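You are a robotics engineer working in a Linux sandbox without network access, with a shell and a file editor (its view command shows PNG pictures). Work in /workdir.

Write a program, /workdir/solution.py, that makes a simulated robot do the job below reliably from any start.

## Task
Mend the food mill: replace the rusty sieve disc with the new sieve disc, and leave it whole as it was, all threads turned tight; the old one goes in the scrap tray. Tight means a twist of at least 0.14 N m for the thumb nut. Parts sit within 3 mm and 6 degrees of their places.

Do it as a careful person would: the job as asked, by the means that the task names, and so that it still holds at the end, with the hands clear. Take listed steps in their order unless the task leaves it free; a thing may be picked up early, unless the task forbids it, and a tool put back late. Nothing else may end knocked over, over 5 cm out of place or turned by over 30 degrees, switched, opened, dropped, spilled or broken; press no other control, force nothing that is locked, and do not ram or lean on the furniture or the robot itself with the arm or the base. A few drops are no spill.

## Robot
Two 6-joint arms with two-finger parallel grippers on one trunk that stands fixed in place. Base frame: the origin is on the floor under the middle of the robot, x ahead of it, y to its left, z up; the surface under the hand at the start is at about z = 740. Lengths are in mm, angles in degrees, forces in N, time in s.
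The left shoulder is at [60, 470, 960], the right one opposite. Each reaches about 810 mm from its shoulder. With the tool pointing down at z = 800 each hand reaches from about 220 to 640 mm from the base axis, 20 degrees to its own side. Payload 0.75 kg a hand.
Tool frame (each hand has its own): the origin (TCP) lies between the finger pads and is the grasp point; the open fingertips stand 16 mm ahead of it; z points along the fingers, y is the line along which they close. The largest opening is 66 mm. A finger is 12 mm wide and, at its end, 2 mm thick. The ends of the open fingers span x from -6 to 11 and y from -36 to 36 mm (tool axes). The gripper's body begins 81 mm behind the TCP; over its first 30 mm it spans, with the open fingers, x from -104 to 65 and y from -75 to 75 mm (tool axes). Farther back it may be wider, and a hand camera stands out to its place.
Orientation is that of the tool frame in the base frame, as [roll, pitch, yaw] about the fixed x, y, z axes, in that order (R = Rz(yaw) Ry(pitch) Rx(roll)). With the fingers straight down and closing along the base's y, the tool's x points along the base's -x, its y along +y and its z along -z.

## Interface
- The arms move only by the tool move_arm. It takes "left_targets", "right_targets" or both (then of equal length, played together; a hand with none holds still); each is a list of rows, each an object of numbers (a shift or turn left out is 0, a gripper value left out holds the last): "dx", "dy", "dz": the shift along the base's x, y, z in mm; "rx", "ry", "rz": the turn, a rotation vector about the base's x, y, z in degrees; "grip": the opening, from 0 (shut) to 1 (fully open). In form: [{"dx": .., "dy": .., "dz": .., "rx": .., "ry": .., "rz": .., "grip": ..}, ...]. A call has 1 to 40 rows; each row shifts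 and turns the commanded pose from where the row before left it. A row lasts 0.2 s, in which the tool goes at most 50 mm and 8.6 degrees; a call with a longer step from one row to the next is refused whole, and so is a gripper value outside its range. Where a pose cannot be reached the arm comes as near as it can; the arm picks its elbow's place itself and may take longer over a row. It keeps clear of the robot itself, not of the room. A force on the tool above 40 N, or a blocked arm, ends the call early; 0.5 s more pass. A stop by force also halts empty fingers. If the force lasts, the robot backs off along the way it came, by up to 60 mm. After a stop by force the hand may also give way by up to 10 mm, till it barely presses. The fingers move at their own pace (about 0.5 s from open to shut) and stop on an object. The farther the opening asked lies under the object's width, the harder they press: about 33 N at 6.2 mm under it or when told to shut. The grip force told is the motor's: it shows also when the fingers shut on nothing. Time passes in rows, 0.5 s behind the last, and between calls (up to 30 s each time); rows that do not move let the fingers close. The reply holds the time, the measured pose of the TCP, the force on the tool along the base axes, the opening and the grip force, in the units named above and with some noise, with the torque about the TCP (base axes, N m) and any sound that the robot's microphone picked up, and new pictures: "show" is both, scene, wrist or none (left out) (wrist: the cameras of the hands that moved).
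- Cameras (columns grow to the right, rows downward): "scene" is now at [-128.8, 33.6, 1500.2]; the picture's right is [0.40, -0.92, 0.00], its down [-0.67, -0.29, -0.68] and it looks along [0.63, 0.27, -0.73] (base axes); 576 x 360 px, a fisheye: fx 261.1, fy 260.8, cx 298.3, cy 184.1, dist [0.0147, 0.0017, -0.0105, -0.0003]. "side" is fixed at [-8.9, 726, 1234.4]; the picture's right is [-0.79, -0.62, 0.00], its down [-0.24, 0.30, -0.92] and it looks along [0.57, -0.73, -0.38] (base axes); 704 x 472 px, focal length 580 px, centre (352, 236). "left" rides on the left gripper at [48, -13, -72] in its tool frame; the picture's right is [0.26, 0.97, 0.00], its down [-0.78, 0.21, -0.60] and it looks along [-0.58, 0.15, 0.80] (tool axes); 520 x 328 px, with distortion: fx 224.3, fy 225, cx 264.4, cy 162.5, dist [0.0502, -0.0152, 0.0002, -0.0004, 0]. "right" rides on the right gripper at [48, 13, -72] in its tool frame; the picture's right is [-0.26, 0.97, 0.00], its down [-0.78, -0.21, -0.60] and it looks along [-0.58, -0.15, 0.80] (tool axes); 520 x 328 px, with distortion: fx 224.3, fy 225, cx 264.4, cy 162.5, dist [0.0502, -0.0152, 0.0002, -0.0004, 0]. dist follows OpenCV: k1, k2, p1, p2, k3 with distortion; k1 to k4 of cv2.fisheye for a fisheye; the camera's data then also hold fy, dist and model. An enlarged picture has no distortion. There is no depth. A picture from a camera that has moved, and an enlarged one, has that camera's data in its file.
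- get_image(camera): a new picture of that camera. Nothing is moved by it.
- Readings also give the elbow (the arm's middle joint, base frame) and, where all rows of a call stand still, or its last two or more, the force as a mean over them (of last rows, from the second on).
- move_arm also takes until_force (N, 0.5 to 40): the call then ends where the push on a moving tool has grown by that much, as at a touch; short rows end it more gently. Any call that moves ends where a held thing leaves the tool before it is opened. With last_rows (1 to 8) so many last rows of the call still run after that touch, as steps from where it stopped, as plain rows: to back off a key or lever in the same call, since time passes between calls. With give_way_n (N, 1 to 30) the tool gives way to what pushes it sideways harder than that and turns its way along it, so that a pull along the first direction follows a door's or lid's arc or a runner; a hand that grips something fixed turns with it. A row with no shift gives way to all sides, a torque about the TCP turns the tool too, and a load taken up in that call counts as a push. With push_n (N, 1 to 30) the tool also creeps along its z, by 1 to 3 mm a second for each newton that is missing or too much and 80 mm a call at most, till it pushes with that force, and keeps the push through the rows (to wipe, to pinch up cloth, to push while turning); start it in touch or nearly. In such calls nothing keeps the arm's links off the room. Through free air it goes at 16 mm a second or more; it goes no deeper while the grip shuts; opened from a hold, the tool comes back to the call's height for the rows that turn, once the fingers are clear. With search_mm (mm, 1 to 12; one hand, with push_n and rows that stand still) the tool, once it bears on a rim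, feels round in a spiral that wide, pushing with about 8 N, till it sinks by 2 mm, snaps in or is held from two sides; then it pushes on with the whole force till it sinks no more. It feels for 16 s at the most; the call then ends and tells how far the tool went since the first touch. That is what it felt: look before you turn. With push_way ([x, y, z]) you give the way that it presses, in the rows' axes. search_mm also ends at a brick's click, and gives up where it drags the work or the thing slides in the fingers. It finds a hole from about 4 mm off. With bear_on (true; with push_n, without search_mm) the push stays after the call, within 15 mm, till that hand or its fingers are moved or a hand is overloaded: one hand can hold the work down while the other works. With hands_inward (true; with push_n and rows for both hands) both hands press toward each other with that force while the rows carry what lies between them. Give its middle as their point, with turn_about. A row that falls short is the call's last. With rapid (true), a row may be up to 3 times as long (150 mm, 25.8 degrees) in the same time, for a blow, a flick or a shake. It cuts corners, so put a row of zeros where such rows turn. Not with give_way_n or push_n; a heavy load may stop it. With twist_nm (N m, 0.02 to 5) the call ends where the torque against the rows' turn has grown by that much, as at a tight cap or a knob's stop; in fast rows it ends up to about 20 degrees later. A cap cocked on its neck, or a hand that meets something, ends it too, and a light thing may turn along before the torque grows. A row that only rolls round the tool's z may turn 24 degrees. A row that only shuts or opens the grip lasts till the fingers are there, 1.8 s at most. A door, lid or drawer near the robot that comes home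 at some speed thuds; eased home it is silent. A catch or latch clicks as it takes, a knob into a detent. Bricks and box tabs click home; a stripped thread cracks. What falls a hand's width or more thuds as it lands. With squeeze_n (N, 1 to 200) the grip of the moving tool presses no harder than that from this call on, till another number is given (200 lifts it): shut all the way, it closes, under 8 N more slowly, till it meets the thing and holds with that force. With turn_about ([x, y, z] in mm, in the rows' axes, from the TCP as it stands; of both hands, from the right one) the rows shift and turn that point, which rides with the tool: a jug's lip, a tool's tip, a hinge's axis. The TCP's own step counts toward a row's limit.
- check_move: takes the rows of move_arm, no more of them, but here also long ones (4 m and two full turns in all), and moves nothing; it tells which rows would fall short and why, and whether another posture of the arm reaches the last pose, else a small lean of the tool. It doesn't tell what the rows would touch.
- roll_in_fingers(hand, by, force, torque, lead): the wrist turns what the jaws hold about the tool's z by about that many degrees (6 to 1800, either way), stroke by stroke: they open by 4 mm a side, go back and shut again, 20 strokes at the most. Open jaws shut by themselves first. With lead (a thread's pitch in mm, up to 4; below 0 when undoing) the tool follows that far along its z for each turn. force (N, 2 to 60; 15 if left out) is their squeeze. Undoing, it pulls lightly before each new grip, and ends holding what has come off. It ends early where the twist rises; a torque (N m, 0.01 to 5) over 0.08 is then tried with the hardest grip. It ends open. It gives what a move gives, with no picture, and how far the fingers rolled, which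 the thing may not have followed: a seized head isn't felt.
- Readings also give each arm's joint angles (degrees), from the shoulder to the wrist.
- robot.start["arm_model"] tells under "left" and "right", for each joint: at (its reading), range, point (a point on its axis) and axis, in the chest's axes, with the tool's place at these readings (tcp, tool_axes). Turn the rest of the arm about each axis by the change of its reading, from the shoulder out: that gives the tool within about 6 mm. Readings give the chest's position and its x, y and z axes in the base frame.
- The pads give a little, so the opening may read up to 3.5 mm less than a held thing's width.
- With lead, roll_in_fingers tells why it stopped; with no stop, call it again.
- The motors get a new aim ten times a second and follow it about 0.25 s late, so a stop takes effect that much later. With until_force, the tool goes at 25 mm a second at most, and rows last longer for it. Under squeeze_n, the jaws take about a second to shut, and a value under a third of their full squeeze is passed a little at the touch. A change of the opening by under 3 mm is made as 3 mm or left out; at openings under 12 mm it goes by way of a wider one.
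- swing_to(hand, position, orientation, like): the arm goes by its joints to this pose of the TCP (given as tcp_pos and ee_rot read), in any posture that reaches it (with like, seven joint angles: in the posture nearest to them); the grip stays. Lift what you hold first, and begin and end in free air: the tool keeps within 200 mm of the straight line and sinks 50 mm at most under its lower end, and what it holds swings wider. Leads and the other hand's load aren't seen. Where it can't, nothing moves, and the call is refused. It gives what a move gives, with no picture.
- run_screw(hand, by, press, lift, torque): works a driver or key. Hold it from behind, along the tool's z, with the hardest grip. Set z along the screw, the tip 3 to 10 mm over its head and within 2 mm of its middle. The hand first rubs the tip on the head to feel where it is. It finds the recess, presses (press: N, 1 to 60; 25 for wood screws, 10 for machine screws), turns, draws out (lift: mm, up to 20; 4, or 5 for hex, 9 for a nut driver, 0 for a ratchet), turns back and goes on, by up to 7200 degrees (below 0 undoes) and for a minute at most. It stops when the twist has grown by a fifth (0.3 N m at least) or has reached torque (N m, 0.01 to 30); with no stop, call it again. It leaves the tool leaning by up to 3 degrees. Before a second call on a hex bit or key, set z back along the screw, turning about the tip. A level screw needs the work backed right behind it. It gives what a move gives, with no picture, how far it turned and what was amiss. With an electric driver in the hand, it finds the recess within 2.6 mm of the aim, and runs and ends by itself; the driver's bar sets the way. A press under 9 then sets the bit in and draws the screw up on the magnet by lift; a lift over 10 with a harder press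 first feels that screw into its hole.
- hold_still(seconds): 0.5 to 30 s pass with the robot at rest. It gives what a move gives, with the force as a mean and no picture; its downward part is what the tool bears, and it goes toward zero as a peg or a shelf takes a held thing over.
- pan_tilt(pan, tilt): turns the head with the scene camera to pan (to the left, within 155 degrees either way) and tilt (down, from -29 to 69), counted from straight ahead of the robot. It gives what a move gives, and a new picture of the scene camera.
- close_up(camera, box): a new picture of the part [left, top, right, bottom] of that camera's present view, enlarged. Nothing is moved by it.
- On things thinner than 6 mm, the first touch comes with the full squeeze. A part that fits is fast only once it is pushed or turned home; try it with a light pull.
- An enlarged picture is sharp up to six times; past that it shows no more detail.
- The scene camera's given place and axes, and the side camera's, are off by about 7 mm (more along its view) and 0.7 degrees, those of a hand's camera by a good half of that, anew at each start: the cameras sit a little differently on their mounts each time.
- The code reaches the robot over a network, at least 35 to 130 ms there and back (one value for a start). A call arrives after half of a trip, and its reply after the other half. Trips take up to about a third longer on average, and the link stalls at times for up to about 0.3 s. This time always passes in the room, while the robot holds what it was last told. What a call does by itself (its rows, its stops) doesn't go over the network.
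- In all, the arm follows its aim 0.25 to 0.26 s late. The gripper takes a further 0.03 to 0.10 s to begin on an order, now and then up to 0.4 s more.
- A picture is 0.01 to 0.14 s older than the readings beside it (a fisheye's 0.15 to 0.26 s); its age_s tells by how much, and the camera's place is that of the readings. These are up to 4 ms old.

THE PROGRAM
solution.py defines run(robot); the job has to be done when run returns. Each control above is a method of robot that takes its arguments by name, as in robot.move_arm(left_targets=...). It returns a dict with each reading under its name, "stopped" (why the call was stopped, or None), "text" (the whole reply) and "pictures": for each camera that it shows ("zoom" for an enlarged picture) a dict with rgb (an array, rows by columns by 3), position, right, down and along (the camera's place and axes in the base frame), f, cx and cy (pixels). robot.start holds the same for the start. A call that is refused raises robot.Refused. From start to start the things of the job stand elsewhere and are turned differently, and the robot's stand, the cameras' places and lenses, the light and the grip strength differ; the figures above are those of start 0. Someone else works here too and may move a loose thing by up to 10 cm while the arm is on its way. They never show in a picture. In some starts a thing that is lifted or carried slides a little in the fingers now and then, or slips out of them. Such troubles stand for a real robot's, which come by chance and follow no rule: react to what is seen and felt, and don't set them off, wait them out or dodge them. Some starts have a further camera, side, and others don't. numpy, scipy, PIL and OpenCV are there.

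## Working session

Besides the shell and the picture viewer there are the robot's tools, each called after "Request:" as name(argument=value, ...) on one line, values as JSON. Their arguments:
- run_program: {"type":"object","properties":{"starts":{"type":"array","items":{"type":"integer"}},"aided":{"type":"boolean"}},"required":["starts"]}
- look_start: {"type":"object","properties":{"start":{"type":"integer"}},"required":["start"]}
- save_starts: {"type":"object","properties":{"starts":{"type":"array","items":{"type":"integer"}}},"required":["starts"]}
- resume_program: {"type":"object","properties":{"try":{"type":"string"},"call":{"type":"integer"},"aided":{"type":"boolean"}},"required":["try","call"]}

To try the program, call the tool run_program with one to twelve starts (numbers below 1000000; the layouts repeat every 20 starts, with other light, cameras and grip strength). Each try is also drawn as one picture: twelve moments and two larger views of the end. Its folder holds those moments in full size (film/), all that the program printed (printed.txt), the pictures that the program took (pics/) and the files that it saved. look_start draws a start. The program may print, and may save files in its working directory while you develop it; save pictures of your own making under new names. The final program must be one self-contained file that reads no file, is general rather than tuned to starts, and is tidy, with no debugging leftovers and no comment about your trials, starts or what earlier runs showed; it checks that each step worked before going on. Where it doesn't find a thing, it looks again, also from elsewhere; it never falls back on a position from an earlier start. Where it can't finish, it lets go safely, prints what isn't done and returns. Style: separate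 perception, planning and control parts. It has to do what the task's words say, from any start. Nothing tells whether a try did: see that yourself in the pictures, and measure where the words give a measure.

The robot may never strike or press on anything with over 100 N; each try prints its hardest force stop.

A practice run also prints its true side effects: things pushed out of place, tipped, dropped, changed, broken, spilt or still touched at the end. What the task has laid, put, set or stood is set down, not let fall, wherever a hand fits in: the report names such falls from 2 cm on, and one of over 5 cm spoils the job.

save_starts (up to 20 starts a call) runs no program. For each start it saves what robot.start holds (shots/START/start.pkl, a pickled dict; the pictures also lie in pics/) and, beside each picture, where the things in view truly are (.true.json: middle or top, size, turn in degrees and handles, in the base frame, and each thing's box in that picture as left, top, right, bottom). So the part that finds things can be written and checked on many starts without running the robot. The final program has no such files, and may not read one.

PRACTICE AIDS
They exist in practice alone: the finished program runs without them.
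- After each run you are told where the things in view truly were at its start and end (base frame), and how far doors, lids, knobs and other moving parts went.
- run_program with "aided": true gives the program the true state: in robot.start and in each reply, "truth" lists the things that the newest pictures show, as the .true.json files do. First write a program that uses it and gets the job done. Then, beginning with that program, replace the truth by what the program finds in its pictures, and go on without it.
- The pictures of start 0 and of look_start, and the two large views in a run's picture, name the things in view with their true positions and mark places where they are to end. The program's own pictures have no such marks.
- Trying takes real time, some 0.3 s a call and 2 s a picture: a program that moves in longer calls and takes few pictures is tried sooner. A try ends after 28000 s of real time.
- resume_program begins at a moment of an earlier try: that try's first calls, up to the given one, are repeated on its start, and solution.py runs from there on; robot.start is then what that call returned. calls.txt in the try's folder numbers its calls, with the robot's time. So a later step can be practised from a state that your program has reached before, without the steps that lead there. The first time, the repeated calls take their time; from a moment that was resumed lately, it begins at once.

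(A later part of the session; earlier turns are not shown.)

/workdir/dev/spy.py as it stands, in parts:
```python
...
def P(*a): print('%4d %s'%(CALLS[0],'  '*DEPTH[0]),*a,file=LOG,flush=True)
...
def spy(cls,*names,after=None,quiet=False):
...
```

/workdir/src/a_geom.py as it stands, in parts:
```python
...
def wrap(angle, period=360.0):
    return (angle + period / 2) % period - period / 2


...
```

```bash
cd /workdir; cat dev/mk.sh dev/m_job.py; cat dev/spy.py | cut -c1-220
```

```text
#!/bin/bash
# mk.sh main [resume tuple] [until]
cd /workdir; (cat src/*.py dev/spy.py; echo "RESUME=${2:-None}; UNTIL=${3:-None}"; cat dev/$1.py) > solution.py; python -m py_compile solution.py && python -m pyflakes solution.py 2>/dev/null | head
def run(robot):
    robot=Robot(robot); job=JOB[0]=restore(robot,*RESUME[:2]) if RESUME else Job(robot)
    guarded(lambda: stepwise(job,UNTIL))


# ---------------------------------------------------------------- development only
import resource, pickle, time as _time, os, traceback
np.set_printoptions(precision=2,suppress=True,linewidth=220)
LOG=open('log.txt','w'); DEPTH=[0]; SAVED=[]; CALLS=[0]; TRUTH={}; T0=_time.time(); JOB=[None]
def P(*a): print('%4d %s'%(CALLS[0],'  '*DEPTH[0]),*a,file=LOG,flush=True)
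def brief(x):
    if isinstance(x,Thing): return x.name
    if isinstance(x,Arm): return x.side
    if isinstance(x,Exception): return type(x).__name__+' '+str(x)
    if isinstance(x,View): return 'V%s'%getattr(x,'n','?')
    if isinstance(x,np.ndarray) and x.shape==(4,4): return '<%.1f %.1f %.1f y%.1f l%.1f>'%(*x[:3,3],yaw_of(x),lean_of(x))
    if isinstance(x,np.ndarray): return str(x) if x.size<8 else 'arr'
    if isinstance(x,(list,tuple)): return '['+','.join(brief(i) for i in x[:5])+']'
    if isinstance(x,(float,np.floating)): return '%.2f'%x
    if isinstance(x,(int,str,bool,np.bool_,np.integer)) or x is None: return str(x)
    return type(x).__name__
def spy(cls,*names,after=None,quiet=False):
    for name in names:
        def make(f,name):
            def g(self,*a,**k):
                head='%s(%s)'%(name,', '.join(brief(x) for x in ([self] if isinstance(self,Arm) else [])+list(a)))
                if not quiet: P(head)
                DEPTH[0]+=1
                try: r=f(self,*a,**k)
                except Exception as e:
                    DEPTH[0]-=1; P('!!',name,type(e).__name__,brief(list(e.args))); raise
                DEPTH[0]-=1
                extra=after(self,*a) if after else ''
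                if quiet: P(head,'->',brief(r),extra)
                elif r is not None or extra: P('=',name,brief(r),extra)
                return r
            return g
        if hasattr(cls,name): setattr(cls,name,make(getattr(cls,name),name))
def stow(v):
    if v.rgb is not None:
        v.png=cv2.imencode('.jpg',np.ascontiguousarray(v.rgb),[cv2.IMWRITE_JPEG_QUALITY,97,cv2.IMWRITE_JPEG_SAMPLING_FACTOR,cv2.IMWRITE_JPEG_SAMPLING_FACTOR_444])[1]; v.rgb=v.tensor=None
_init=View.__init__
def _vinit(self,picture):
    _init(self,picture)
    if picture.get('_new'):
        picture['_new']=False; self.n=len(SAVED); self.call=CALLS[0]; SAVED.append(self)
        if len(SAVED)>8: SAVED[-9].tensor=None
        if len(SAVED)>32: stow(SAVED[-33])
View.__init__=_vinit
_fit=fit; LAST=[None]
def fit(shape,guess,views,steps,others=(),tries=2):
    r=_fit(shape,guess,views,steps,others,tries); LAST[0]=(difference(guess,r[0]),r[1])
    name=[t.name for t in JOB[0].scene.things if t.shape is shape] if JOB[0] else []
    if name and QUIET[0]==0:
        for v in views: v.__dict__.setdefault('fits',{})[name[0]]=(guess,r[0],r[1],steps,[([t.name for t in JOB[0].scene.things if t.shape is o[0]][0],o[1]) for o in others])
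    return r
QUIET=[0]
class Robot:
    def __init__(self,robot): self.robot=robot; self.start=robot.start; self.Refused=robot.Refused
    def __getattr__(self,name):
        f=getattr(self.robot,name)
        def g(**k):
            CALLS[0]+=1; r=f(**k)
            for p in (r.get('pictures') or {}).values(): p['_new']=True
            for t in r.get('truth') or []: TRUTH.setdefault(t['name'],{}).update(t,call=CALLS[0])
            if r.get('stopped'): P('STOP',name,r['stopped'])
            if 'out of reach' in r.get('text',''): P('SHORT',[l for l in r['text'].split('\n') if 'out of reach' in l])
            if r.get('sound'): P('SOUND',r['sound'])
            return r
        return g
def tell(*names):
    out=[]
    for n,t in TRUTH.items():
        if any(k in n for k in names) and t['call']>CALLS[0]-12: out.append('%s %s y%s t%s'%(n.split()[-1] if 'rusty' not in n else 'rusty',[int(v) for v in t.get('centre') or t.get('top')],t.get('yaw'),t.get('tilt')))
    return ' T: '+'; '.join(out) if out else ''
def save_views():
    out=[]
    for v in SAVED:
        stow(v); d={k:x for k,x in v.__dict__.items() if k not in('hands','tensor','rgb')}; d['hand_poses']=[t for _,t in v.hands]; out.append(d)
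    pickle.dump(out,open('views.pkl','wb'))
STATES={}
def checkpoint(job,name):
    STATES[CALLS[0]]=dict(name=name,things={t.name:{k:v for k,v in t.__dict__.items() if k in('pose','in_mill','yaw_in_mill','missing','astray')} for t in job.scene.things},job=(job.surveyed,job.scrapped,job.checked,job.
        arms=[dict(chain=dict(a.chain.__dict__),aim=a.aim.copy(),q=a.q.copy(),opening=a.opening,trim=a.trim.copy(),bias=a.bias.copy(),grasp=a.grasp,load=a.load and a.load.name) for a in job.team.arms])
    pickle.dump(STATES,open('states.pkl','wb')); P('CHECKPOINT',name,'%.0fs'%(_time.time()-T0),'%dMB'%(resource.getrusage(0).ru_maxrss/1024))
def restore(robot,run,call):
    s=int(run.split('start')[1]); st=pickle.load(open('/workdir/shots/%d/start.pkl'%(s%20),'rb')); state=pickle.load(open('/workdir/runs/%s/states.pkl'%run,'rb'))[call]
    CALLS[0]=call; r=robot.hold_still(seconds=.5); st.update({k:v for k,v in r.items() if k not in('pictures','chest position','chest axes')})
    st['pictures']={c:robot.get_image(camera=c)['pictures'][c] for c in('left','right')}
    robot.start=st; job=Job(robot); by={t.name:t for t in job.scene.things}
    for n,d in state['things'].items(): by[n].__dict__.update(d)
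    job.surveyed,job.scrapped,job.checked,job.driver.tight=state.get('job',(True,False,False,False))
    for a,d in zip(job.team.arms,state['arms']):
        a.chain.__dict__.update(d['chain']); a.aim,a.trim,a.bias,a.grasp=d['aim'],d['trim'],d['bias'],d['grasp']; a.load=by.get(d['load']); a.take(r)
    return job
def guarded(f):
    try: f()
    except Exception: P(traceback.format_exc()); print(traceback.format_exc()[-600:])
    finally: save_views(); P('END %.0fs'%(_time.time()-T0))
TURN=NutDriver.turn_to
spy(Scene,'refit',quiet=True,after=lambda s,t,*a:'s%.2f d%s %s'%(LAST[0][1],LAST[0][0],brief(t.pose)))
spy(Scene,'anchor',quiet=True,after=lambda s,*a:'s%.2f d%s'%(LAST[0][1],LAST[0][0][:3]))
spy(Eyes,'survey','calibrate','inspect','find','post','peer','on_spindle')
spy(Scene,"sightings","fit_on_spindle","search_bowl","identify",quiet=True)
spy(Arm,'grip','press','lower',quiet=True,after=lambda s,*a:'F%s'%s.force)
spy(Arm,'settle',quiet=True,after=lambda s,t,*a:str(s.error(t)))
_cal=calibrate
def calibrate(chains,views):
    r=_cal(chains,views); P('calibrated',len(views),r,*[c.errors for c in chains.values()]); return r
spy(Handler,'swing_crank','pick','put_down','align','thread_on','locate','feel_grip',after=lambda s,*a:'')
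spy(Handler,'withdraw','lift',quiet=True,after=lambda s,arm,*a:'F%s'%arm.force)
spy(NutDriver,'unscrew','approach','screw_on','creep')
spy(NutDriver,'turn_to',quiet=True,after=lambda s,*a:'az%.1f F%s Tz%.2f'%(s.azimuth,s.arm.force,s.arm.torque[2]))
spy(NutDriver,'measure',quiet=True,after=lambda s,*a:tell('bowl','nut','crank'))
spy(Job,'recover','set_up','rescue','check','tighten','uncover','empty_hands','clear_hands')
spy(Job,'take','lay_aside','scrap','remove','install',after=lambda s,*a:tell(*([a[0].name.split()[-1]] if a and isinstance(a[0],Thing) else []),'bowl'))
_recover=Job.recover
def recover(self,thing):
    _recover(self,thing); P('FOUND',thing.name,brief(thing.pose),'mid',None if thing.pose is None else carry(thing.pose,(thing.shape.corners.min(0)+thing.shape.corners.max(0))/2),'astray',thing.astray,'in_mill',thing.in_
Job.recover=recover
def verbose():
    _send=Arm.send
    def send(self,rows,**o):
        a0=self.q; r=_send(self,rows,**o)
        P('send',self.side,len(rows),'q',self.q.round(1),'res',self.aim_for(self.q)-self.aim,'trim',self.trim,'F',self.force,'T',self.torque,[l for l in self.reply['text'].split('\n') if 'short' in l or 'reach' in l or '
    Arm.send=send

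def stepwise(job,until=None):
    due=job.due; last=[None]
    def d():
        r=due(); name=r[0][0] if r else 'end'
        if last[0]!=CALLS[0]:
            last[0]=CALLS[0]; checkpoint(job,'next: '+name)
            if job.surveyed: P('SEATS',{p.name:np.round(job.scene.off_seat(p),1).tolist() for p in job.scene.parts if p.in_mill and p.pose is not None})
        return [] if until and until in name else r
    job.due=d
    try: job.mend(); print('DONE',{t.name:t.mishaps for t in job.scene.things if t.mishaps})
    except (Trouble,job.robot.Refused) as e:
        job.due=due; print('FAILED',e,[w for w,*_ in job.due()]); P('FAILED',e); checkpoint(job,'failed'); P(traceback.format_exc()); job.empty_hands()
```

```bash
cd /workdir; cat dev/sm.py | head -30; grep -h "SEATS" runs/048_start7[2-5]/log.txt | grep "new disc" | cut -c1-260; grep -c swing_crank runs/04[1578]_*/log.txt | grep -v ":0"
```

```text
import re,glob,sys,collections
for f in sorted(glob.glob('/workdir/runs/%s_*/log.txt'%sys.argv[1])):
    picks=collections.Counter(); al=collections.Counter(); ex=[]; cur=None; tilt=0; weak=[]; last=0; nopost=0; slid=[]; L=open(f).read().split('\n'); bad=[]
    for i,l in enumerate(L):
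        m=re.search(r' pick\(\w+, (.*?),',l)
        if m: cur=m[1][:3]; picks[cur]+=1
        if ' align(' in l: al[cur]+=1; nopost+=', None,' in l
        m=re.match(r' *(\d+) +!! (\w+) (\w+) \[(.*)\]',l)
        if m and (m[1]!=last): last=m[1]; ex.append('%s:%s:%s:%s'%(m[1],m[2],m[3],m[4].replace(' is not where it was','')[4:40]))
        m=re.match(r' *(\d+) +(STOP|SHORT|SOUND) (.*)',l)
        if m: ex.append('%s:%s'%(m[1],'torque' if 'torque grew' in l else 'left' if 'left the tool' in l else m[3][:90]))
        m=re.search(r'bowl \[.*?\] y\S+ t(\d+)',l)
        if m: tilt=max(tilt,int(m[1]))
        m=re.match(r' *(\d+) +refit\((.*?),.*-> True s([\d.]+) d\[(.*?)\]',l)
        if m:
            d=[float(x) for x in m[4].split()]
            if float(m[3])<0.42: weak.append('%s:%s:%s'%(m[1],m[2][:6],m[3]))
            if m[2] not in('food mill','scrap tray') and (max(map(abs,d[:3]))>4.5 or max(map(abs,d[3:5]))>6): slid.append('%s:%s'%(m[1],m[2][:6]))
        m=re.match(r' *(\d+) +settle.*-> ([\d.]+)',l)
        if m and float(m[2])>3.5: bad.append(m[1])
    print(f.split('/')[3],'picks',dict(picks),'aligns',dict(al),'nopost',nopost,'tilt',tilt,'\n   ',ex,'\n    weak',weak[:8],'slid',slid[:10],'unsettled',bad[:8])
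 408  SEATS {'new disc': [0.5, -0.8, 0.6, 0.0]}
 473  SEATS {'new disc': [0.5, -0.8, 0.6, 0.0], 'paddle': [0.7, -0.1, 0.1, 0.3]}
 531  SEATS {'new disc': [0.5, -0.8, 0.6, 0.0], 'paddle': [0.7, -0.1, 0.1, 0.3], 'bridge': [0.2, -1.1, 0.5, -0.2]}
 591  SEATS {'new disc': [0.5, -0.8, 0.6, 0.0], 'paddle': [0.7, -0.1, 0.1, 0.3], 'bridge': [0.2, -1.1, 0.5, -0.2], 'crank': [1.2, -1.6, 3.1, 0.5]}
 639  SEATS {'new disc': [0.5, -0.8, 0.6, 0.0], 'paddle': [0.7, -0.1, 0.1, 0.3], 'bridge': [0.2, -1.1, 0.5, -0.2], 'crank': [1.2, -1.6, 3.1, 0.5], 'thumb nut': [1.2, 4.2, 1.8, 0.0]}
 791  SEATS {'new disc': [0.5, -0.8, 0.6, 0.0], 'paddle': [0.7, -0.1, 0.1, 0.3], 'bridge': [0.2, -1.1, 0.5, -0.2], 'crank': [1.2, -1.6, 3.1, 0.5], 'thumb nut': [0.0, -0.2, 0.0, 0.0]}
 795  SEATS {'new disc': [0.5, -0.8, 0.6, 0.0], 'paddle': [0.7, -0.1, 0.1, 0.3], 'bridge': [0.5, -1.1, 1.1, -0.0], 'crank': [0.7, -0.2, 2.8, 2.1], 'thumb nut': [0.2, -0.2, 1.3, 0.0]}
 394  SEATS {'new disc': [0.7, -1.4, 0.3, 0.0]}
 458  SEATS {'new disc': [0.7, -1.4, 0.3, 0.0], 'paddle': [0.7, -0.6, 0.7, -1.7]}
 510  SEATS {'new disc': [0.7, -1.4, 0.3, 0.0], 'paddle': [0.7, -0.6, 0.7, -1.7], 'bridge': [0.7, -0.4, 0.6, 0.0]}
 570  SEATS {'new disc': [0.7, -1.4, 0.3, 0.0], 'paddle': [0.7, -0.6, 0.7, -1.7], 'bridge': [0.7, -0.4, 0.6, 0.0], 'crank': [1.4, -1.3, 3.0, 0.2]}
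 621  SEATS {'new disc': [0.7, -1.4, 0.3, 0.0], 'paddle': [0.7, -0.6, 0.7, -1.7], 'bridge': [0.7, -0.4, 0.6, 0.0], 'crank': [1.4, -1.3, 3.0, 0.2], 'thumb nut': [1.1, 4.4, 1.0, 0.0]}
 746  SEATS {'new disc': [0.7, -1.4, 0.3, 0.0], 'paddle': [0.7, -0.6, 0.7, -1.7], 'bridge': [0.7, -0.4, 0.6, 0.0], 'crank': [1.4, -1.3, 3.0, 0.2], 'thumb nut': [0.1, -0.3, 0.0, 0.0]}
 751  SEATS {'new disc': [0.7, -1.4, 0.3, 0.0], 'paddle': [0.7, -0.6, 0.7, -1.7], 'bridge': [0.4, -0.4, 1.8, -0.1], 'crank': [0.8, -0.6, 3.0, 1.7], 'thumb nut': [0.1, -0.3, 1.4, 0.0]}
 368  SEATS {'new disc': [0.8, -1.7, 0.2, 0.0]}
 424  SEATS {'new disc': [0.8, -1.7, 0.2, 0.0], 'paddle': [1.2, -0.1, 0.4, 0.1]}
 489  SEATS {'new disc': [0.8, -1.7, 0.2, 0.0], 'paddle': [1.2, -0.1, 0.4, 0.1], 'bridge': [2.5, -1.1, 0.8, -0.3]}
 547  SEATS {'new disc': [0.8, -1.7, 0.2, 0.0], 'paddle': [1.2, -0.1, 0.4, 0.1], 'bridge': [2.5, -1.1, 0.8, -0.3], 'crank': [1.5, -1.8, 3.6, 2.5]}
 581  SEATS {'new disc': [0.8, -1.7, 0.2, 0.0], 'paddle': [1.2, -0.1, 0.4, 0.1], 'bridge': [2.5, -1.1, 0.8, -0.3], 'crank': [1.5, -1.8, 3.6, 2.5], 'thumb nut': [0.4, 4.9, 0.7, 0.0]}
 723  SEATS {'new disc': [0.8, -1.7, 0.2, 0.0], 'paddle': [1.2, -0.1, 0.4, 0.1], 'bridge': [2.5, -1.1, 0.8, -0.3], 'crank': [1.5, -1.8, 3.6, 2.5], 'thumb nut': [0.0, -0.5, 0.0, 0.0]}
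 744  SEATS {'new disc': [0.8, -1.7, 0.2, 0.0], 'paddle': [1.2, -0.1, 0.4, 0.1], 'bridge': [1.7, -1.1, 0.9, 0.0], 'crank': [0.7, 0.1, 2.7, -1.5], 'thumb nut': [0.4, -0.5, 1.0, 0.0]}
 762  SEATS {'new disc': [0.8, -1.7, 0.2, 0.0], 'paddle': [1.2, -0.1, 0.4, 0.1], 'bridge': [1.7, -1.1, 0.9, 0.0], 'crank': [0.7, 0.1, 2.7, -1.5], 'thumb nut': [0.1, -0.4, 0.0, 0.0]}
 766  SEATS {'new disc': [0.8, -1.7, 0.2, 0.0], 'paddle': [1.2, -0.1, 0.4, 0.1], 'bridge': [1.4, -1.1, 1.3, 0.1], 'crank': [0.8, -0.2, 2.9, -1.9], 'thumb nut': [0.4, -0.4, 1.5, 0.0]}
 397  SEATS {'new disc': [0.6, -0.1, 1.1, 0.0]}
 451  SEATS {'new disc': [0.6, -0.1, 1.1, 0.0], 'paddle': [0.4, -0.6, 0.9, -0.6]}
 508  SEATS {'new disc': [0.6, -0.1, 1.1, 0.0], 'paddle': [0.4, -0.6, 0.9, -0.6], 'bridge': [0.2, 0.5, 0.2, -0.2]}
 556  SEATS {'new disc': [0.6, -0.1, 1.1, 0.0], 'paddle': [0.4, -0.6, 0.9, -0.6], 'bridge': [0.2, 0.5, 0.2, -0.2], 'crank': [1.6, -2.3, 3.4, 0.9]}
 608  SEATS {'new disc': [0.6, -0.1, 1.1, 0.0], 'paddle': [0.4, -0.6, 0.9, -0.6], 'bridge': [0.2, 0.5, 0.2, -0.2], 'crank': [1.6, -2.3, 3.4, 0.9], 'thumb nut': [0.8, 4.4, 0.8, 0.0]}
 725  SEATS {'new disc': [0.6, -0.1, 1.1, 0.0], 'paddle': [0.4, -0.6, 0.9, -0.6], 'bridge': [0.2, 0.5, 0.2, -0.2], 'crank': [1.6, -2.3, 3.4, 0.9], 'thumb nut': [0.1, -0.7, 0.0, 0.0]}
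 730  SEATS {'new disc': [0.6, -0.1, 1.1, 0.0], 'paddle': [0.4, -0.6, 0.9, -0.6], 'bridge': [0.7, 0.5, 1.2, 0.1], 'crank': [0.8, -1.0, 3.2, -0.3], 'thumb nut': [0.1, -0.7, 1.8, 0.0]}
runs/041_start43/log.txt:1
runs/041_start48/log.txt:1
runs/041_start49/log.txt:1
runs/041_start52/log.txt:1
runs/041_start55/log.txt:1
runs/045_start58/log.txt:1
runs/045_start63/log.txt:1
runs/045_start69/log.txt:1
runs/047_start65/log.txt:1
runs/047_start67/log.txt:1
runs/048_start74/log.txt:1
runs/048_start77/log.txt:1
```

```bash
cd /workdir; ls runs/050_start104/pics | tail -70 | tr '\n' ' '; cat src/h_eyes.py
```

```text
640_zoom.json 640_zoom.png 643_scene.json 643_scene.png 644_zoom.json 644_zoom.png 645_zoom.json 645_zoom.png 646_zoom.json 646_zoom.png 648_zoom.json 648_zoom.png 650_zoom.json 650_zoom.png 652_zoom.json 652_zoom.png 656_zoom.json 656_zoom.png 673_zoom.json 673_zoom.png 675_zoom.json 675_zoom.png 678_zoom.json 678_zoom.png 679_zoom.json 679_zoom.png 691_zoom.json 691_zoom.png 692_zoom.json 692_zoom.png 702_zoom.json 702_zoom.png 704_zoom.json 704_zoom.png 708_zoom.json 708_zoom.png 723_zoom.json 723_zoom.png 733_zoom.json 733_zoom.png 746_zoom.json 746_zoom.png 757_zoom.json 757_zoom.png 771_zoom.json 771_zoom.png 783_zoom.json 783_zoom.png 807_zoom.json 807_zoom.png 838_zoom.json 838_zoom.png 842_zoom.json 842_zoom.png 844_zoom.json 844_zoom.png 856_zoom.json 856_zoom.png 858_zoom.json 858_zoom.png 860_zoom.json 860_zoom.png 864_zoom.json 864_zoom.png 872_zoom.json 872_zoom.png 875_zoom.json 875_zoom.png 877_zoom.json 877_zoom.png 

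# =============================================================================
# Looking: which pictures to take, and what to learn from them
# =============================================================================

class Eyes:
    """Takes pictures and keeps the scene up to date."""

    STRIPS = [box((220, 800), (y - 260, y + 260), (BENCH, BENCH + 100)) for y in (-370, 0, 370)]
    BACK = box((560, 880), (-500, 400), (BENCH, BENCH + 290))       # the back of the bench, with what stands there

    def __init__(self, robot, team, scene):
        self.robot, self.team, self.scene = robot, team, scene

    def look(self, arm, points=None, margin=12.0):
        view, other = arm.look(points, margin), self.team.other(arm)
        view.hands += hand_at(other.tool, other.opening)
        return view

    def overviews(self, regions):
        """Enlarged pictures of some regions from the head, with the arms out of the way."""
        self.team.rest()
        lens = View(self.robot.pan_tilt(pan=0, tilt=52)["pictures"]["scene"])
        return [View(self.robot.close_up(camera="scene", box=box_round(lens, region, 0))["pictures"]["zoom"])
                for region in regions]

    def tour(self, middle):
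        """Pictures of the bench from the hands, one after another, beginning near a point."""
        spots = grid((320, -520), (700, 360), 220)
        for spot in sorted(spots, key=lambda spot: np.linalg.norm(spot - middle)):
            for arm in self.team.nearest_first(spot):
                options = viewpoints(arm.chain, self.team.things(), spot, 330, (65,))
                if options:
                    self.team.travel(arm, max(options, key=lambda option: option[0])[2])
                    yield [self.look(arm)]
                    break

    def survey(self):
        """Finds the things, calibrates the arms, and learns how the mill is put together."""
        scene = self.scene
        for arm in self.team.arms:
            arm.swing(resting_posture(arm.chain))
        back, *strips = self.overviews([self.BACK, *self.STRIPS])
        for thing, views, far in ((scene.bowl, strips, 820), (scene.leaflet, [back], 900),
                                  (scene.tray, strips, 820), (scene.new, strips, 820)):
            found = scene.sightings(thing, views, [np.eye(4)], high=(far, 510))
            if found and found[0][1] > 0.15:
                thing.pose = found[0][0]
        self.calibrate()
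        views = self.confirm(scene.bowl)
        for part in (scene.bridge, scene.nut, scene.old, scene.crank, scene.paddle):
            part.in_mill, part.pose = True, scene.seat(part)
            if part in (scene.crank, scene.paddle):
                part.pose, _ = scene.fit_on_spindle(part, views)
                part.yaw_in_mill = yaw_of(inverse(scene.bowl.pose) @ part.pose)
        for thing in (scene.new, scene.tray):
            self.confirm(thing)

    def calibrate(self):
        views = []
        for arm in self.team.arms:
            for q in calibration_postures(arm.chain, self.team.things()):
                self.team.travel(arm, q)
                views.append(arm.look())
            self.team.travel(arm, resting_posture(arm.chain))
        if calibrate({arm.side: arm.chain for arm in self.team.arms}, views) > 0.6:
            raise Trouble("the hands' cameras could not be calibrated")

    def circle(self, thing, count, elevations):
        """Pictures of a thing's place from several sides, by a hand that can get there.

        The first one shows what tells the thing: all of it, or the mill's handle.
        """
        middle = carry(thing.pose, (0, 0, thing.height / 2))
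        telling = thing.outline if thing.core is None else carry(thing.pose, thing.core[::len(thing.core) // 40])
        for arm in self.team.nearest_first(middle):
            options = viewpoints(arm.chain, self.team.things(), middle, 190 + min(thing.radius, 100), elevations)
            options = [(comfort - 100 * self.scene.covered(thing, middle[None], eye)[0], azimuth_of(middle - eye), q)
                       for comfort, eye, q in options]
            views, sides = [], []

            def merit(option):
                value, side, q = option
                if sides:
                    return value + 0.4 * min(90, *(abs(wrap(side - other)) for other in sides))
                return value + 40 * in_sight(arm.lens(q), telling, []).mean()

            while options and len(views) < count:
                _, side, q = max(options, key=merit)
                self.team.travel(arm, q)
                sides.append(side)
                views.append(self.look(arm, thing.outline, 40 * (thing.radius < 150)))
            if views:
                return views
        return []

    def inspect(self, thing, elevations=(40, 55, 70)):
        """Has a close look at a thing; gives the views if they show it near its pose."""
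        if thing.pose is None:
            return None
        views = self.circle(thing, 2, elevations)
        at, support = self.scene.identify(thing, views)
        if support < (0.4 if thing.seat else 0.33):
            return None
        self.scene.put(thing, at)
        return views

    def peer(self, part):
        """Looks into the bowl from all sides for a part; gives the views if they show it."""
        scene = self.scene
        part.in_mill = part.in_mill and scene.off_seat(part)[1] < part.gates[0] - 3
        part.pose, part.astray = scene.seat(part) if part.in_mill else None, False
        views = self.circle(scene.bowl, 4, (55, 70))
        scene.follow_mill(views, 8)
        if scene.paddle.in_mill:
            scene.paddle.pose, _ = scene.fit_on_spindle(scene.paddle, views)
        return views if scene.search_bowl(part, views) else None

    def find(self, thing):
        """Looks all over for a thing that isn't where it was; gives the views that show it, or None."""
        def follow_up(views):
            for guess, support in self.scene.sightings(thing, views, rests_of(thing))[:4]:
                if support > 0.2 and all(np.linalg.norm(guess[:3, 3] - spot) > 35 for spot in tried):
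                    tried.append(guess[:3, 3])
                    self.scene.put(thing, guess)
                    confirmed = self.inspect(thing)
                    if confirmed:
                        return confirmed

        middle, tried = np.zeros(3) if thing.pose is None else thing.pose[:3, 3], []
        searches = [lambda: follow_up(self.overviews(self.STRIPS)), lambda: thing.seat and self.peer(thing)]
        over_bowl = thing.seat and (thing.pose is None or self.scene.off_seat(thing)[0] < 130)
        for search in searches[::-1] if over_bowl else searches:
            views = search()
            if views:
                return views
        return next(filter(None, map(follow_up, self.tour(middle))), None)

    def confirm(self, thing, elevations=(40, 55, 70)):
        """Close views of a thing, wherever it now is."""
        views = self.inspect(thing, elevations) or self.find(thing)
        if not views:
            raise Trouble(f"the {thing.name} is nowhere to be seen")
        return views

    def post(self, worker):
        """Has the other arm watch the top of the mill, across the worker's line of sight; None if it can't."""
        watcher = self.team.other(worker)
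        top = carry(self.scene.bowl.pose, (0, 0, 140))
        along = azimuth_of(top - worker.camera[:3, 3])

        def crossing(eye):
            return abs(np.sin(np.radians(azimuth_of(top - eye) - along)))

        x, y, depth = carry(inverse(watcher.camera), top)
        if 260 < depth < 400 and max(abs(x), abs(y + 0.25 * depth)) < 40 and crossing(watcher.camera[:3, 3]) > 0.7:
            return watcher
        for distance in (310, 380):
            options = viewpoints(watcher.chain, self.team.things(), top, distance, (20, 28))
            for _, _, q in sorted(options, key=lambda option: -option[0] - 30 * crossing(option[1])):
                path = self.team.gap(watcher, q) > 35 and self.team.way(watcher, q)
                if path:
                    self.team.go(watcher, path)
                    return watcher

    def watch(self, watcher, *parts):
        """A picture of the mill's upper half and of these parts."""
        top = carry(self.scene.bowl.pose, box((-100, 100), (-70, 70), (RIM,)))
        return self.look(watcher, np.vstack([top, carry(self.scene.bowl.pose, [(0, 0, TIP + 10)]),
                                             *[part.outline for part in parts]]), 5)

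    def check_grip(self, arm, views, share=1.0):
        """Sees how the held part sits in the fingers; False if the views don't show it there."""
        part = arm.load
        if not self.scene.refit(part, views, share * slips(part, arm.tool), least=0.28):
            return False
        arm.grasp = inverse(part.pose) @ arm.tool
        return True
```

```bash
cd /workdir; python - <<'EOF'
s=open('dev/spy.py').read()
if 'YAWS' not in s:
    s=s.replace("""            if r.get('stopped'): P('STOP'""","""            now={t['name'].split()[-1]:t.get('yaw') for t in r.get('truth') or []}
            if 'bowl' in now and JOB[0] and JOB[0].scrapped:
                y=[int(wrap(now[k]-now['bowl']+o,p)) if k in now and getattr(JOB[0].scene,k).in_mill else None for k,o,p in(('paddle',0,120),('crank',40,360))]
                if y!=YAWS[0] and y!=[None,None]: YAWS[0]=y; P('YAWS',y)
            if r.get('stopped'): P('STOP'""").replace("QUIET=[0]","QUIET=[0]; YAWS=[None]")
    open('dev/spy.py','w').write(s)
EOF
bash dev/mk.sh m_job
```

```text
(no output)
```

Request:
run_program(starts=[104,74,77,65], aided=true)

```text
start 104: the program ran to its end; ended at 1429 s after 752 calls; force stops 0; side effects: none; picture: runs/051_start104/film.png
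truly, at the start (base frame, mm): food mill bowl middle [365.0, 0.0, 821.0], turned -65.0 degrees; sieve disc middle [475.0, -279.0, 753.0], turned -96.0 degrees; mill paddle middle [386.0, -54.0, 821.0], turned -65.0 degrees; mill bridge middle [381.0, -43.0, 843.0], turned -65.0 degrees; mill crank middle [374.0, -71.0, 883.0], turned -105.0 degrees; thumb nut middle [381.0, -43.0, 894.0], turned -65.0 degrees; rusty sieve disc middle [381.0, -43.0, 786.0], turned -65.0 degrees; scrap tray top [425.0, 295.0, 744.0], turned -90.0 degrees; scrap tray middle [425.0, 295.0, 752.0], turned -90.0 degrees; leaflet middle [645.0, 78.0, 873.0], turned -91.0 degrees
truly, at the end (base frame, mm): food mill bowl middle [366.0, -1.0, 821.0], turned -66.0 degrees; sieve disc middle [382.0, -46.0, 786.0], turned 118.0 degrees; mill paddle middle [386.0, -55.0, 821.0], turned -66.0 degrees; mill bridge middle [382.0, -45.0, 843.0], turned -66.0 degrees; mill crank middle [375.0, -73.0, 883.0], turned -103.0 degrees; thumb nut middle [381.0, -45.0, 894.0], turned -140.0 degrees; rusty sieve disc middle [426.0, 295.0, 757.0], turned 66.0 degrees; scrap tray top [425.0, 295.0, 744.0], turned -90.0 degrees; scrap tray middle [425.0, 295.0, 752.0], turned -90.0 degrees
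DONE {'new disc': 1}

start 74: the program ran to its end; ended at 1243 s after 697 calls; force stops 0; side effects: none; picture: runs/051_start74/film.png
truly, at the start (base frame, mm): food mill bowl middle [437.0, -36.0, 821.0], turned -104.0 degrees; sieve disc middle [412.0, -328.0, 753.0], turned -178.0 degrees; mill paddle middle [419.0, -91.0, 821.0], turned -104.0 degrees; mill bridge middle [422.0, -80.0, 843.0], turned -104.0 degrees; mill crank middle [399.0, -97.0, 883.0], turned -143.0 degrees; thumb nut middle [422.0, -80.0, 894.0], turned -104.0 degrees; rusty sieve disc middle [422.0, -80.0, 786.0], turned -104.0 degrees; scrap tray top [475.0, 245.0, 744.0], turned -90.0 degrees; scrap tray middle [475.0, 245.0, 752.0], turned -90.0 degrees
truly, at the end (base frame, mm): food mill bowl middle [432.0, -45.0, 821.0], turned -108.0 degrees; sieve disc middle [414.0, -88.0, 786.0], turned -66.0 degrees; mill paddle middle [410.0, -100.0, 821.0], turned -108.0 degrees; mill bridge middle [413.0, -90.0, 843.0], turned -108.0 degrees; mill crank middle [390.0, -104.0, 883.0], turned -148.0 degrees; thumb nut middle [414.0, -88.0, 894.0], turned 118.0 degrees; rusty sieve disc middle [479.0, 243.0, 757.0], turned -21.0 degrees; scrap tray top [476.0, 245.0, 744.0], turned -90.0 degrees; scrap tray middle [476.0, 245.0, 752.0], turned -90.0 degrees
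DONE {}

start 77: the program ran to its end; ended at 1623 s after 878 calls; force stops 0; side effects: none; picture: runs/051_start77/film.png
truly, at the start (base frame, mm): food mill bowl middle [348.0, -85.0, 821.0], turned -38.0 degrees; sieve disc middle [463.0, -353.0, 753.0], turned -99.0 degrees; mill paddle middle [391.0, -123.0, 821.0], turned -38.0 degrees; mill bridge middle [382.0, -116.0, 843.0], turned -38.0 degrees; mill crank middle [388.0, -144.0, 883.0], turned -77.0 degrees; thumb nut middle [382.0, -116.0, 894.0], turned -38.0 degrees; rusty sieve disc middle [382.0, -116.0, 786.0], turned -38.0 degrees; scrap tray top [475.0, 245.0, 744.0], turned -90.0 degrees; scrap tray middle [475.0, 245.0, 752.0], turned -90.0 degrees
truly, at the end (base frame, mm): food mill bowl middle [353.0, -89.0, 821.0], turned -40.0 degrees; sieve disc middle [386.0, -122.0, 786.0], turned -21.0 degrees; mill paddle middle [395.0, -130.0, 821.0], turned -39.0 degrees; mill bridge middle [387.0, -123.0, 843.0], turned -40.0 degrees; mill crank middle [391.0, -150.0, 883.0], turned -79.0 degrees; thumb nut middle [385.0, -122.0, 894.0], turned 50.0 degrees; rusty sieve disc middle [475.0, 244.0, 757.0], turned -173.0 degrees; scrap tray top [475.0, 245.0, 744.0], turned -90.0 degrees; scrap tray middle [475.0, 245.0, 752.0], turned -90.0 degrees
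DONE {}

start 65: the program ran to its end; ended at 1346 s after 763 calls; force stops 0; side effects: none; picture: runs/051_start65/film.png
truly, at the start (base frame, mm): food mill bowl middle [439.0, -57.0, 821.0], turned -83.0 degrees; sieve disc middle [463.0, -291.0, 753.0], turned 3.0 degrees; mill paddle middle [442.0, -115.0, 821.0], turned -83.0 degrees; mill bridge middle [440.0, -104.0, 843.0], turned -83.0 degrees; mill crank middle [425.0, -128.0, 883.0], turned -123.0 degrees; thumb nut middle [440.0, -104.0, 894.0], turned -83.0 degrees; rusty sieve disc middle [440.0, -104.0, 786.0], turned -83.0 degrees; scrap tray top [575.0, 245.0, 744.0], turned -90.0 degrees
truly, at the end (base frame, mm): food mill bowl middle [439.0, -58.0, 821.0], turned -84.0 degrees; sieve disc middle [441.0, -105.0, 786.0], turned -92.0 degrees; mill paddle middle [441.0, -117.0, 821.0], turned -85.0 degrees; mill bridge middle [440.0, -106.0, 843.0], turned -84.0 degrees; mill crank middle [425.0, -129.0, 883.0], turned -123.0 degrees; thumb nut middle [440.0, -105.0, 894.0], turned 30.0 degrees; rusty sieve disc middle [577.0, 243.0, 757.0], turned 17.0 degrees; scrap tray top [575.0, 245.0, 744.0], turned -90.0 degrees; scrap tray middle [575.0, 245.0, 752.0], turned -90.0 degrees
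DONE {}
```

```bash
cd /workdir; for d in runs/051_*; do echo == $d; grep -E "YAWS|CHECKPOINT next: (put on|turn|check|end)|swing_crank\(" $d/log.txt | awk '{$1=$1};1' | cut -c1-50 | tr '\n' ';' | sed 's/CHECKPOINT next: //g'; echo; done; python - <<'EOF'
from PIL import Image
import glob
fs=sorted(glob.glob('runs/050_start104/pics/*_zoom.png'))
print(len(fs),[f.split('/')[-1][:3] for f in fs])
EOF
sed -n 440,821p runs/050_start104/calls.txt | awk '{printf "%s%s ", ($4=="close_up"? $1":":""), substr($4,1,1)}'
```

```text
== runs/051_start104
297 put on the new disc 311s 257M;309 put on the new disc 328s 257M;375 put on the paddle 379s 257MB;422 YAWS [0, None];451 put on the bridge 434s 257MB;525 put on the crank 501s 257MB;567 YAWS [0, 0];585 YAWS [0, -1];587 YAWS [0, 0];589 put on the thumb nut 542s 257;630 turn the thumb nut tight 569s;656 YAWS [0, 1];672 YAWS [1, 2];690 YAWS [1, 3];716 YAWS [1, 4];725 YAWS [1, 5];733 YAWS [1, 4];738 YAWS [1, 3];744 YAWS [0, 3];746 check the mill 703s 257MB;751 end 712s 257MB;
== runs/051_start65
335 put on the new disc 308s 257M;410 put on the paddle 359s 257MB;443 YAWS [0, None];474 put on the bridge 402s 257MB;514 YAWS [2, None];515 YAWS [1, None];521 YAWS [-1, None];525 YAWS [0, None];527 put on the crank 436s 257MB;571 YAWS [0, 0];585 put on the thumb nut 476s 257;613 YAWS [0, 1];619 turn the thumb nut tight 501s;645 YAWS [0, 0];655 YAWS [0, 1];693 YAWS [-1, 1];717 YAWS [0, 1];724 YAWS [0, 2];744 YAWS [-1, 1];757 check the mill 630s 257MB;761 end 636s 257MB;
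== runs/051_start74
301 put on the new disc 300s 257M;361 put on the paddle 345s 257MB;391 YAWS [0, None];398 YAWS [-1, None];399 YAWS [0, None];415 put on the bridge 384s 257MB;473 YAWS [1, None];477 YAWS [0, None];479 put on the crank 428s 257MB;517 YAWS [0, 0];518 YAWS [0, 1];523 YAWS [0, 0];524 YAWS [0, 1];525 YAWS [0, 0];531 YAWS [0, 1];532 YAWS [0, 0];535 put on the thumb nut 468s 257;570 YAWS [0, 1];572 turn the thumb nut tight 492s;674 YAWS [1, 2];675 YAWS [0, 2];686 YAWS [0, 0];691 check the mill 624s 257MB;695 end 630s 257MB;
== runs/051_start77
326 put on the new disc 323s 257M;399 put on the paddle 373s 257MB;437 YAWS [-1, None];445 YAWS [-2, None];454 YAWS [-1, None];455 YAWS [-2, None];464 put on the bridge 416s 257MB;524 YAWS [0, None];531 YAWS [1, None];536 put on the crank 463s 257MB;578 YAWS [1, 1];580 YAWS [1, 0];584 YAWS [1, 1];589 YAWS [1, 0];590 YAWS [1, 1];592 YAWS [1, 0];593 YAWS [2, 1];594 YAWS [2, 2];595 YAWS [1, 1];596 YAWS [1, 2];597 YAWS [1, 1];602 put on the thumb nut 509s 257;645 turn the thumb nut tight 541s;675 YAWS [2, 1];684 YAWS [2, 2];706 YAWS [1, 2];726 YAWS [1, 3];762 YAWS [1, 4];788 YAWS [1, 5];808 YAWS [1, 4];822 YAWS [1, 3];839 check the mill 779s 257MB;843 swing_crank(3.50);850 YAWS [1, 1];856 turn the thumb nut tight 799s;872 check the mill 812s 257MB;876 end 819s 257MB;
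133 ['004', '005', '006', '007', '076', '078', '081', '083', '086', '088', '090', '095', '107', '120', '131', '141', '156', '165', '180', '189', '198', '201', '204', '214', '216', '226', '229', '243', '246', '256', '259', '270', '273', '282', '285', '303', '306', '316', '320', '333', '337', '338', '347', '349', '352', '365', '367', '371', '372', '377', '378', '383', '384', '388', '389', '396', '397', '402', '403', '411', '412', '439', '441', '445', '453', '455', '457', '458', '471', '472', '483', '484', '507', '509', '512', '526', '528', '533', '534', '549', '550', '554', '555', '560', '561', '566', '567', '575', '577', '583', '592', '594', '598', '599', '610', '611', '623', '624', '638', '640', '644', '645', '646', '648', '650', '652', '656', '673', '675', '678', '679', '691', '692', '702', '704', '708', '723', '733', '746', '757', '771', '783', '807', '838', '842', '844', '856', '858', '860', '864', '872', '875', '877']
m m m m m m m m m m m m m m m m m m m m 460:c m 462:c m m 465:c m m m m m m m m m m m m 478:c m 480:c m m m m 485:c 486:c m m m m m m m m m m m m m m 501:c 502:c m m 505:c 506:c m m m m 511:c 512:c m m m m 517:c 518:c m m m m m m m 526:c m 528:c m m m m m 534:c m m m m m m m 542:c m 544:c m m m 548:c 549:c m m m m m m m m m m 560:c 561:c m m m m m m m m m m 572:c 573:c m m m m m m m m m m m m m 587:c m 589:c m m p 593:c 594:c 595:c m 597:c m 599:c m 601:c m m m 605:c m m m m m m m m m m m m m m m 621:c m 623:c m m 626:c 627:c m m m m m m m m m m m 639:c 640:c m m m m m m m m m 650:c m 652:c m m m 656:c m m m m m m m m m m m m m 670:c m m m m m m m m m 680:c m m m m m m m m m m m 692:c m m m m m m m m m m 703:c m m m m m m m m m m m m m 717:c m m m m m m m m m m 728:c m m m m m m m m m m m m m m m m m m m m m m m 752:c m m m m m m m m m m m m m m m m m m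 m m m m m m m m m m m 782:c m m m 786:c m 788:c m m m m m m m m m m 799:c m 801:c m 803:c m m m 807:c m m m m m m m 815:c m m 818:c m 820:c m 
```

```bash
cd /workdir; sed -n 40,246p src/a_geom.py; cat dev/cases.py | head -50; cat runs/050_start104/pics/842_zoom.json
```

```text
def turn_of(matrix):
    """Rotation vector of a rotation matrix."""
    return np.degrees(Rotation.from_matrix(matrix).as_rotvec())


def pose(position=(0, 0, 0), rotation=None):
    result = np.eye(4)
    result[:3, 3] = position
    if rotation is not None:
        result[:3, :3] = rotation
    return result


def upright(x, y, z, yaw=0.0):
    return pose((x, y, z), turn((0, 0, yaw)))


def inverse(t):
    return pose(-t[:3, :3].T @ t[:3, 3], t[:3, :3].T)


def carry(t, points):
    """Points moved by a pose."""
    return np.asarray(points, float) @ t[:3, :3].T + t[:3, 3]


def shifted(t, shift):
    return pose(t[:3, 3] + shift, t[:3, :3])


def raised(t, height):
    return shifted(t, height * UP)


def difference(start, end):
    """Shift and rotation vector, in base axes, from one pose to another."""
    return np.r_[end[:3, 3] - start[:3, 3], turn_of(end[:3, :3] @ start[:3, :3].T)]


def displaced(t, step):
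    return pose(t[:3, 3] + step[:3], turn(step[3:]) @ t[:3, :3])


def yaw_of(t):
    return np.degrees(np.arctan2(t[1, 0], t[0, 0]))


def lean_of(t):
    return np.degrees(np.arccos(np.clip(t[2, 2], -1, 1)))


def wrap(angle, period=360.0):
    return (angle + period / 2) % period - period / 2


def heading(azimuth):
    return np.array([np.cos(np.radians(azimuth)), np.sin(np.radians(azimuth)), 0.0])


def azimuth_of(vector):
    return np.degrees(np.arctan2(vector[1], vector[0]))


def unit(vectors):
    return vectors / np.maximum(np.linalg.norm(vectors, axis=-1, keepdims=True), 1e-9)


def hand_axes(azimuth, tilt, roll=0.0):
    """Tool axes with the fingers leaning from straight down toward an azimuth.

    Without roll the hand's camera hangs on the lower side, looking that way.
    """
    return (turn((0, 0, azimuth)) @ turn((0, -tilt, 0)) @ np.diag([-1.0, 1.0, -1.0])
            @ turn((0, 0, roll)))


def picture_pose(picture):
    axes = np.array([picture["right"], picture["down"], picture["along"]], float).T
    return pose(picture["position"], Rotation.from_matrix(axes).as_matrix())


def cross_matrix(v):
    """For rows of vectors, the matrices that take the cross product with them."""
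    return np.cross(v[:, None, :], -np.eye(3))


class Chain:
    """Kinematics of one arm: as the motors read it, and as calibrated."""

    JOINTS = [0, 1, 3, 4, 5, 6]
    # Calibration: joint zeros (6), base shift (3) and tilt (2), camera shift and turn (6).
    SPREAD = np.array([1.5, 1.5, 1.5, 3, 3, 3, 3, 3, 10, 1, 1, 3, 3, 3, 0.3, 0.3, 0.3])

    def __init__(self, start, side):
        model = start["arm_model"][side]
        chest = pose(start["chest position"],
                     Rotation.from_matrix(np.array(start["chest axes"]).T).as_matrix())
        self.at = np.array(model["at"])[self.JOINTS]
        self.limits = np.array(model["range"])[self.JOINTS] + (5, -5)
        self.points = carry(chest, np.array(model["point"])[self.JOINTS])
        self.axes = unit(np.array(model["axis"])[self.JOINTS] @ chest[:3, :3].T)
        axes = Rotation.from_matrix(np.array(model["tool_axes"]).T).as_matrix()
        self.home = chest @ pose(model["tcp"], axes)
        self.shoulder = self.points[1]
        self.errors = np.zeros(len(self.SPREAD))
        self.read_mount = inverse(self.home) @ picture_pose(start["pictures"][side])
        self.camera_bias = np.zeros(3)      # of the pictures' positions against the readings

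    def forward(self, q):
        """Tool pose, joint points and joint axes as the motors read them."""
        t = np.eye(4)
        points, axes = np.empty((6, 3)), np.empty((6, 3))
        for i in range(6):
            points[i] = t[:3, :3] @ self.points[i] + t[:3, 3]
            axes[i] = t[:3, :3] @ self.axes[i]
            r = turn(self.axes[i] * (q[i] - self.at[i]))
            t = t @ pose(self.points[i] - r @ self.points[i], r)
        return t @ self.home, points, axes

    def read_pose(self, q):
        return self.forward(q)[0]

    def jacobian(self, q):
        """The read tool pose, and its shift and turn for a degree of each joint."""
        tool, points, axes = self.forward(q)
        return tool, np.vstack([np.radians(np.cross(axes, tool[:3, 3] - points)).T, axes.T])

    def fused(self, q, read):
        """Joint readings sharpened by the reading of the tool's pose."""
        tool, jacobian = self.jacobian(q)
        weight = np.array([0.1, 0.1, 0.1, 0.07, 0.07, 0.07]) ** -2
        normal = jacobian.T @ (weight[:, None] * jacobian) + np.eye(6) / 0.05 ** 2
        return q + np.linalg.solve(normal, jacobian.T @ (weight * difference(tool, read)))

    def read_joints(self, target, q):
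        """Joint readings near q that go with a read tool pose, or None."""
        q = np.array(q, float)
        for _ in range(25):
            tool, jacobian = self.jacobian(q)
            error = difference(tool, target)
            if np.abs(error).max() < 2e-3:
                return q
            step = np.linalg.solve(jacobian.T @ jacobian + 1e-4 * np.eye(6), jacobian.T @ error)
            q += step * min(1.0, 25 / np.abs(step).max())
        return None

    def base(self, errors):
        tilt = turn((errors[9], errors[10], 0))
        return pose(self.points[0] - tilt @ self.points[0] + errors[6:9], tilt)

    def true_pose(self, q, errors=None):
        errors = self.errors if errors is None else errors
        return self.base(errors) @ self.read_pose(q + errors[:6])

    def true_joints(self, target, q):
        """Joint readings near q at which the tool truly stands at the target, or None."""
        q = self.read_joints(inverse(self.base(self.errors)) @ target, q + self.errors[:6])
        return None if q is None else q - self.errors[:6]

    def mount(self, errors=None):
        """The camera's true pose in the tool frame."""
        errors = self.errors if errors is None else errors
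        return self.read_mount @ pose(errors[11:14], turn(errors[14:17]))

    def true_camera(self, q, read_camera, errors=None):
        """Where the camera truly was for a picture taken at about these joint readings."""
        read_tool = shifted(read_camera, -self.camera_bias) @ inverse(self.read_mount)
        return self.true_pose(q, errors) @ inverse(self.read_pose(q)) @ read_tool @ self.mount(errors)

    def learn_read_mount(self, views):
        """Averages how the pictures' poses sit against the readings."""
        tools = [self.read_pose(view.q) for view in views]
        terms = np.vstack([np.c_[tool[:3, :3], np.eye(3)] for tool in tools])
        gaps = np.concatenate([view.read_pose[:3, 3] - tool[:3, 3] for view, tool in zip(views, tools)])
        offsets = np.linalg.lstsq(terms, gaps, rcond=None)[0]
        axes = Rotation.from_matrix([tool[:3, :3].T @ view.read_pose[:3, :3]
                                     for view, tool in zip(views, tools)]).mean()
        self.read_mount, self.camera_bias = pose(offsets[:3], axes.as_matrix()), offsets[3:]

    def posture(self, target):
        """Elbow-up joint readings for a true tool pose, or None where it is out of reach."""
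        wrist = carry(target, (0, 0, -200)) - self.shoulder
        span = np.linalg.norm(wrist)
        if not 200 < span < 604:
            return None
        bend = 2 * np.degrees(np.arccos(span / 606))
        rise = np.degrees(np.arcsin(wrist[2] / span))
        swing = self.axes[0][2] * azimuth_of(wrist)
        q = np.array([swing, 78.7 - rise - bend / 2, bend + 11.3, 0.0, 45.0, 0.0])
        tool, _, axes = self.forward(q)
        forearm, fingers = axes[3], target[:3, 2]
        if forearm @ (tool[:3, 3] - self.shoulder) < 0:
            forearm = -forearm
        hinge = unit(np.cross(forearm, fingers))
        q[3] = np.degrees(np.arctan2(np.cross(axes[4], hinge) @ axes[3], axes[4] @ hinge))
        q[4] = np.degrees(np.arccos(np.clip(forearm @ fingers, -1, 1)))
        tool, _, axes = self.forward(q)
        q[5] = turn_of(target[:3, :3] @ tool[:3, :3].T) @ axes[5]
        return self.true_joints(target, q)

    def room(self, q):
        """Degrees left to the nearest joint limit or stretched-out posture."""
        if q is None:
            return -1.0
        return min((q - self.limits[:, 0]).min(), (self.limits[:, 1] - q).min(),
                   q[2] - 22, q[4] - 12, 100 - abs(q[3]))
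from load import *
import re,os
TN={'thumb nut':'nut','crank':'crank','bridge':'bridge','paddle':'paddle','rusty disc':'rusty','new disc':'disc','food mill':'bowl'}
def scene_at(run,call):
    S=pickle.load(open(f'/workdir/runs/{run}/states.pkl','rb')); k=max(c for c in S if c<=call); sc=Scene(); by={t.name:t for t in sc.things}
    for n,d in S[k]['things'].items(): by[n].__dict__.update(d)
    return sc,by
def groups(run,kind):
    """(thing name, first call, last call, truth text) for each inspect/peer/on_spindle inside a recover"""
    L=open(f'/workdir/runs/{run}/log.txt').read().split('\n'); out=[]; cur=[]; op=None
    for l in L:
        m=re.match(r' *(\d+) +(%s)\((.*?)[,)]'%kind,l)
        if m: op=(m[2],m[3],int(m[1]))
        m=re.match(r' *(\d+) +(= (%s)|.*FOUND|sightings|find|inspect|peer|on_spindle|uncover)'%kind,l)
        if m and op and int(m[1])>op[2]: cur.append((op[1],op[2],int(m[1]))); op=None
        m=re.match(r' *(\d+) +FOUND (.*?) (<|None).*T:(.*)',l)
        if m:
            t=re.search(TN[m[2]]+r' \[(.*?)\] y(\S+) t(\d+)',m[4]) if m[2] in TN else None
            out+=[(*c,m[2],None if not t else (np.array(eval(t[1])),float(t[2]),float(t[3]))) for c in cur]; cur=[]
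        if 'CHECKPOINT' in l: cur=[]
    return out
def mid(t,at): return carry(at,(t.shape.corners.min(0)+t.shape.corners.max(0))/2)
def b(at): return 'None' if at is None else '<%.0f %.0f %.0f y%.0f l%.0f>'%(*at[:3,3],yaw_of(at),lean_of(at))
{"position": [220.6, -79.5, 1062.0], "right": [-0.1987, 0.9791, 0.045], "down": [0.5952, 0.084, 0.7992], "along": [0.7786, 0.1856, -0.5995], "f": 465.1, "cx": 179.6, "cy": 315.2, "age_s": 0.019}
```

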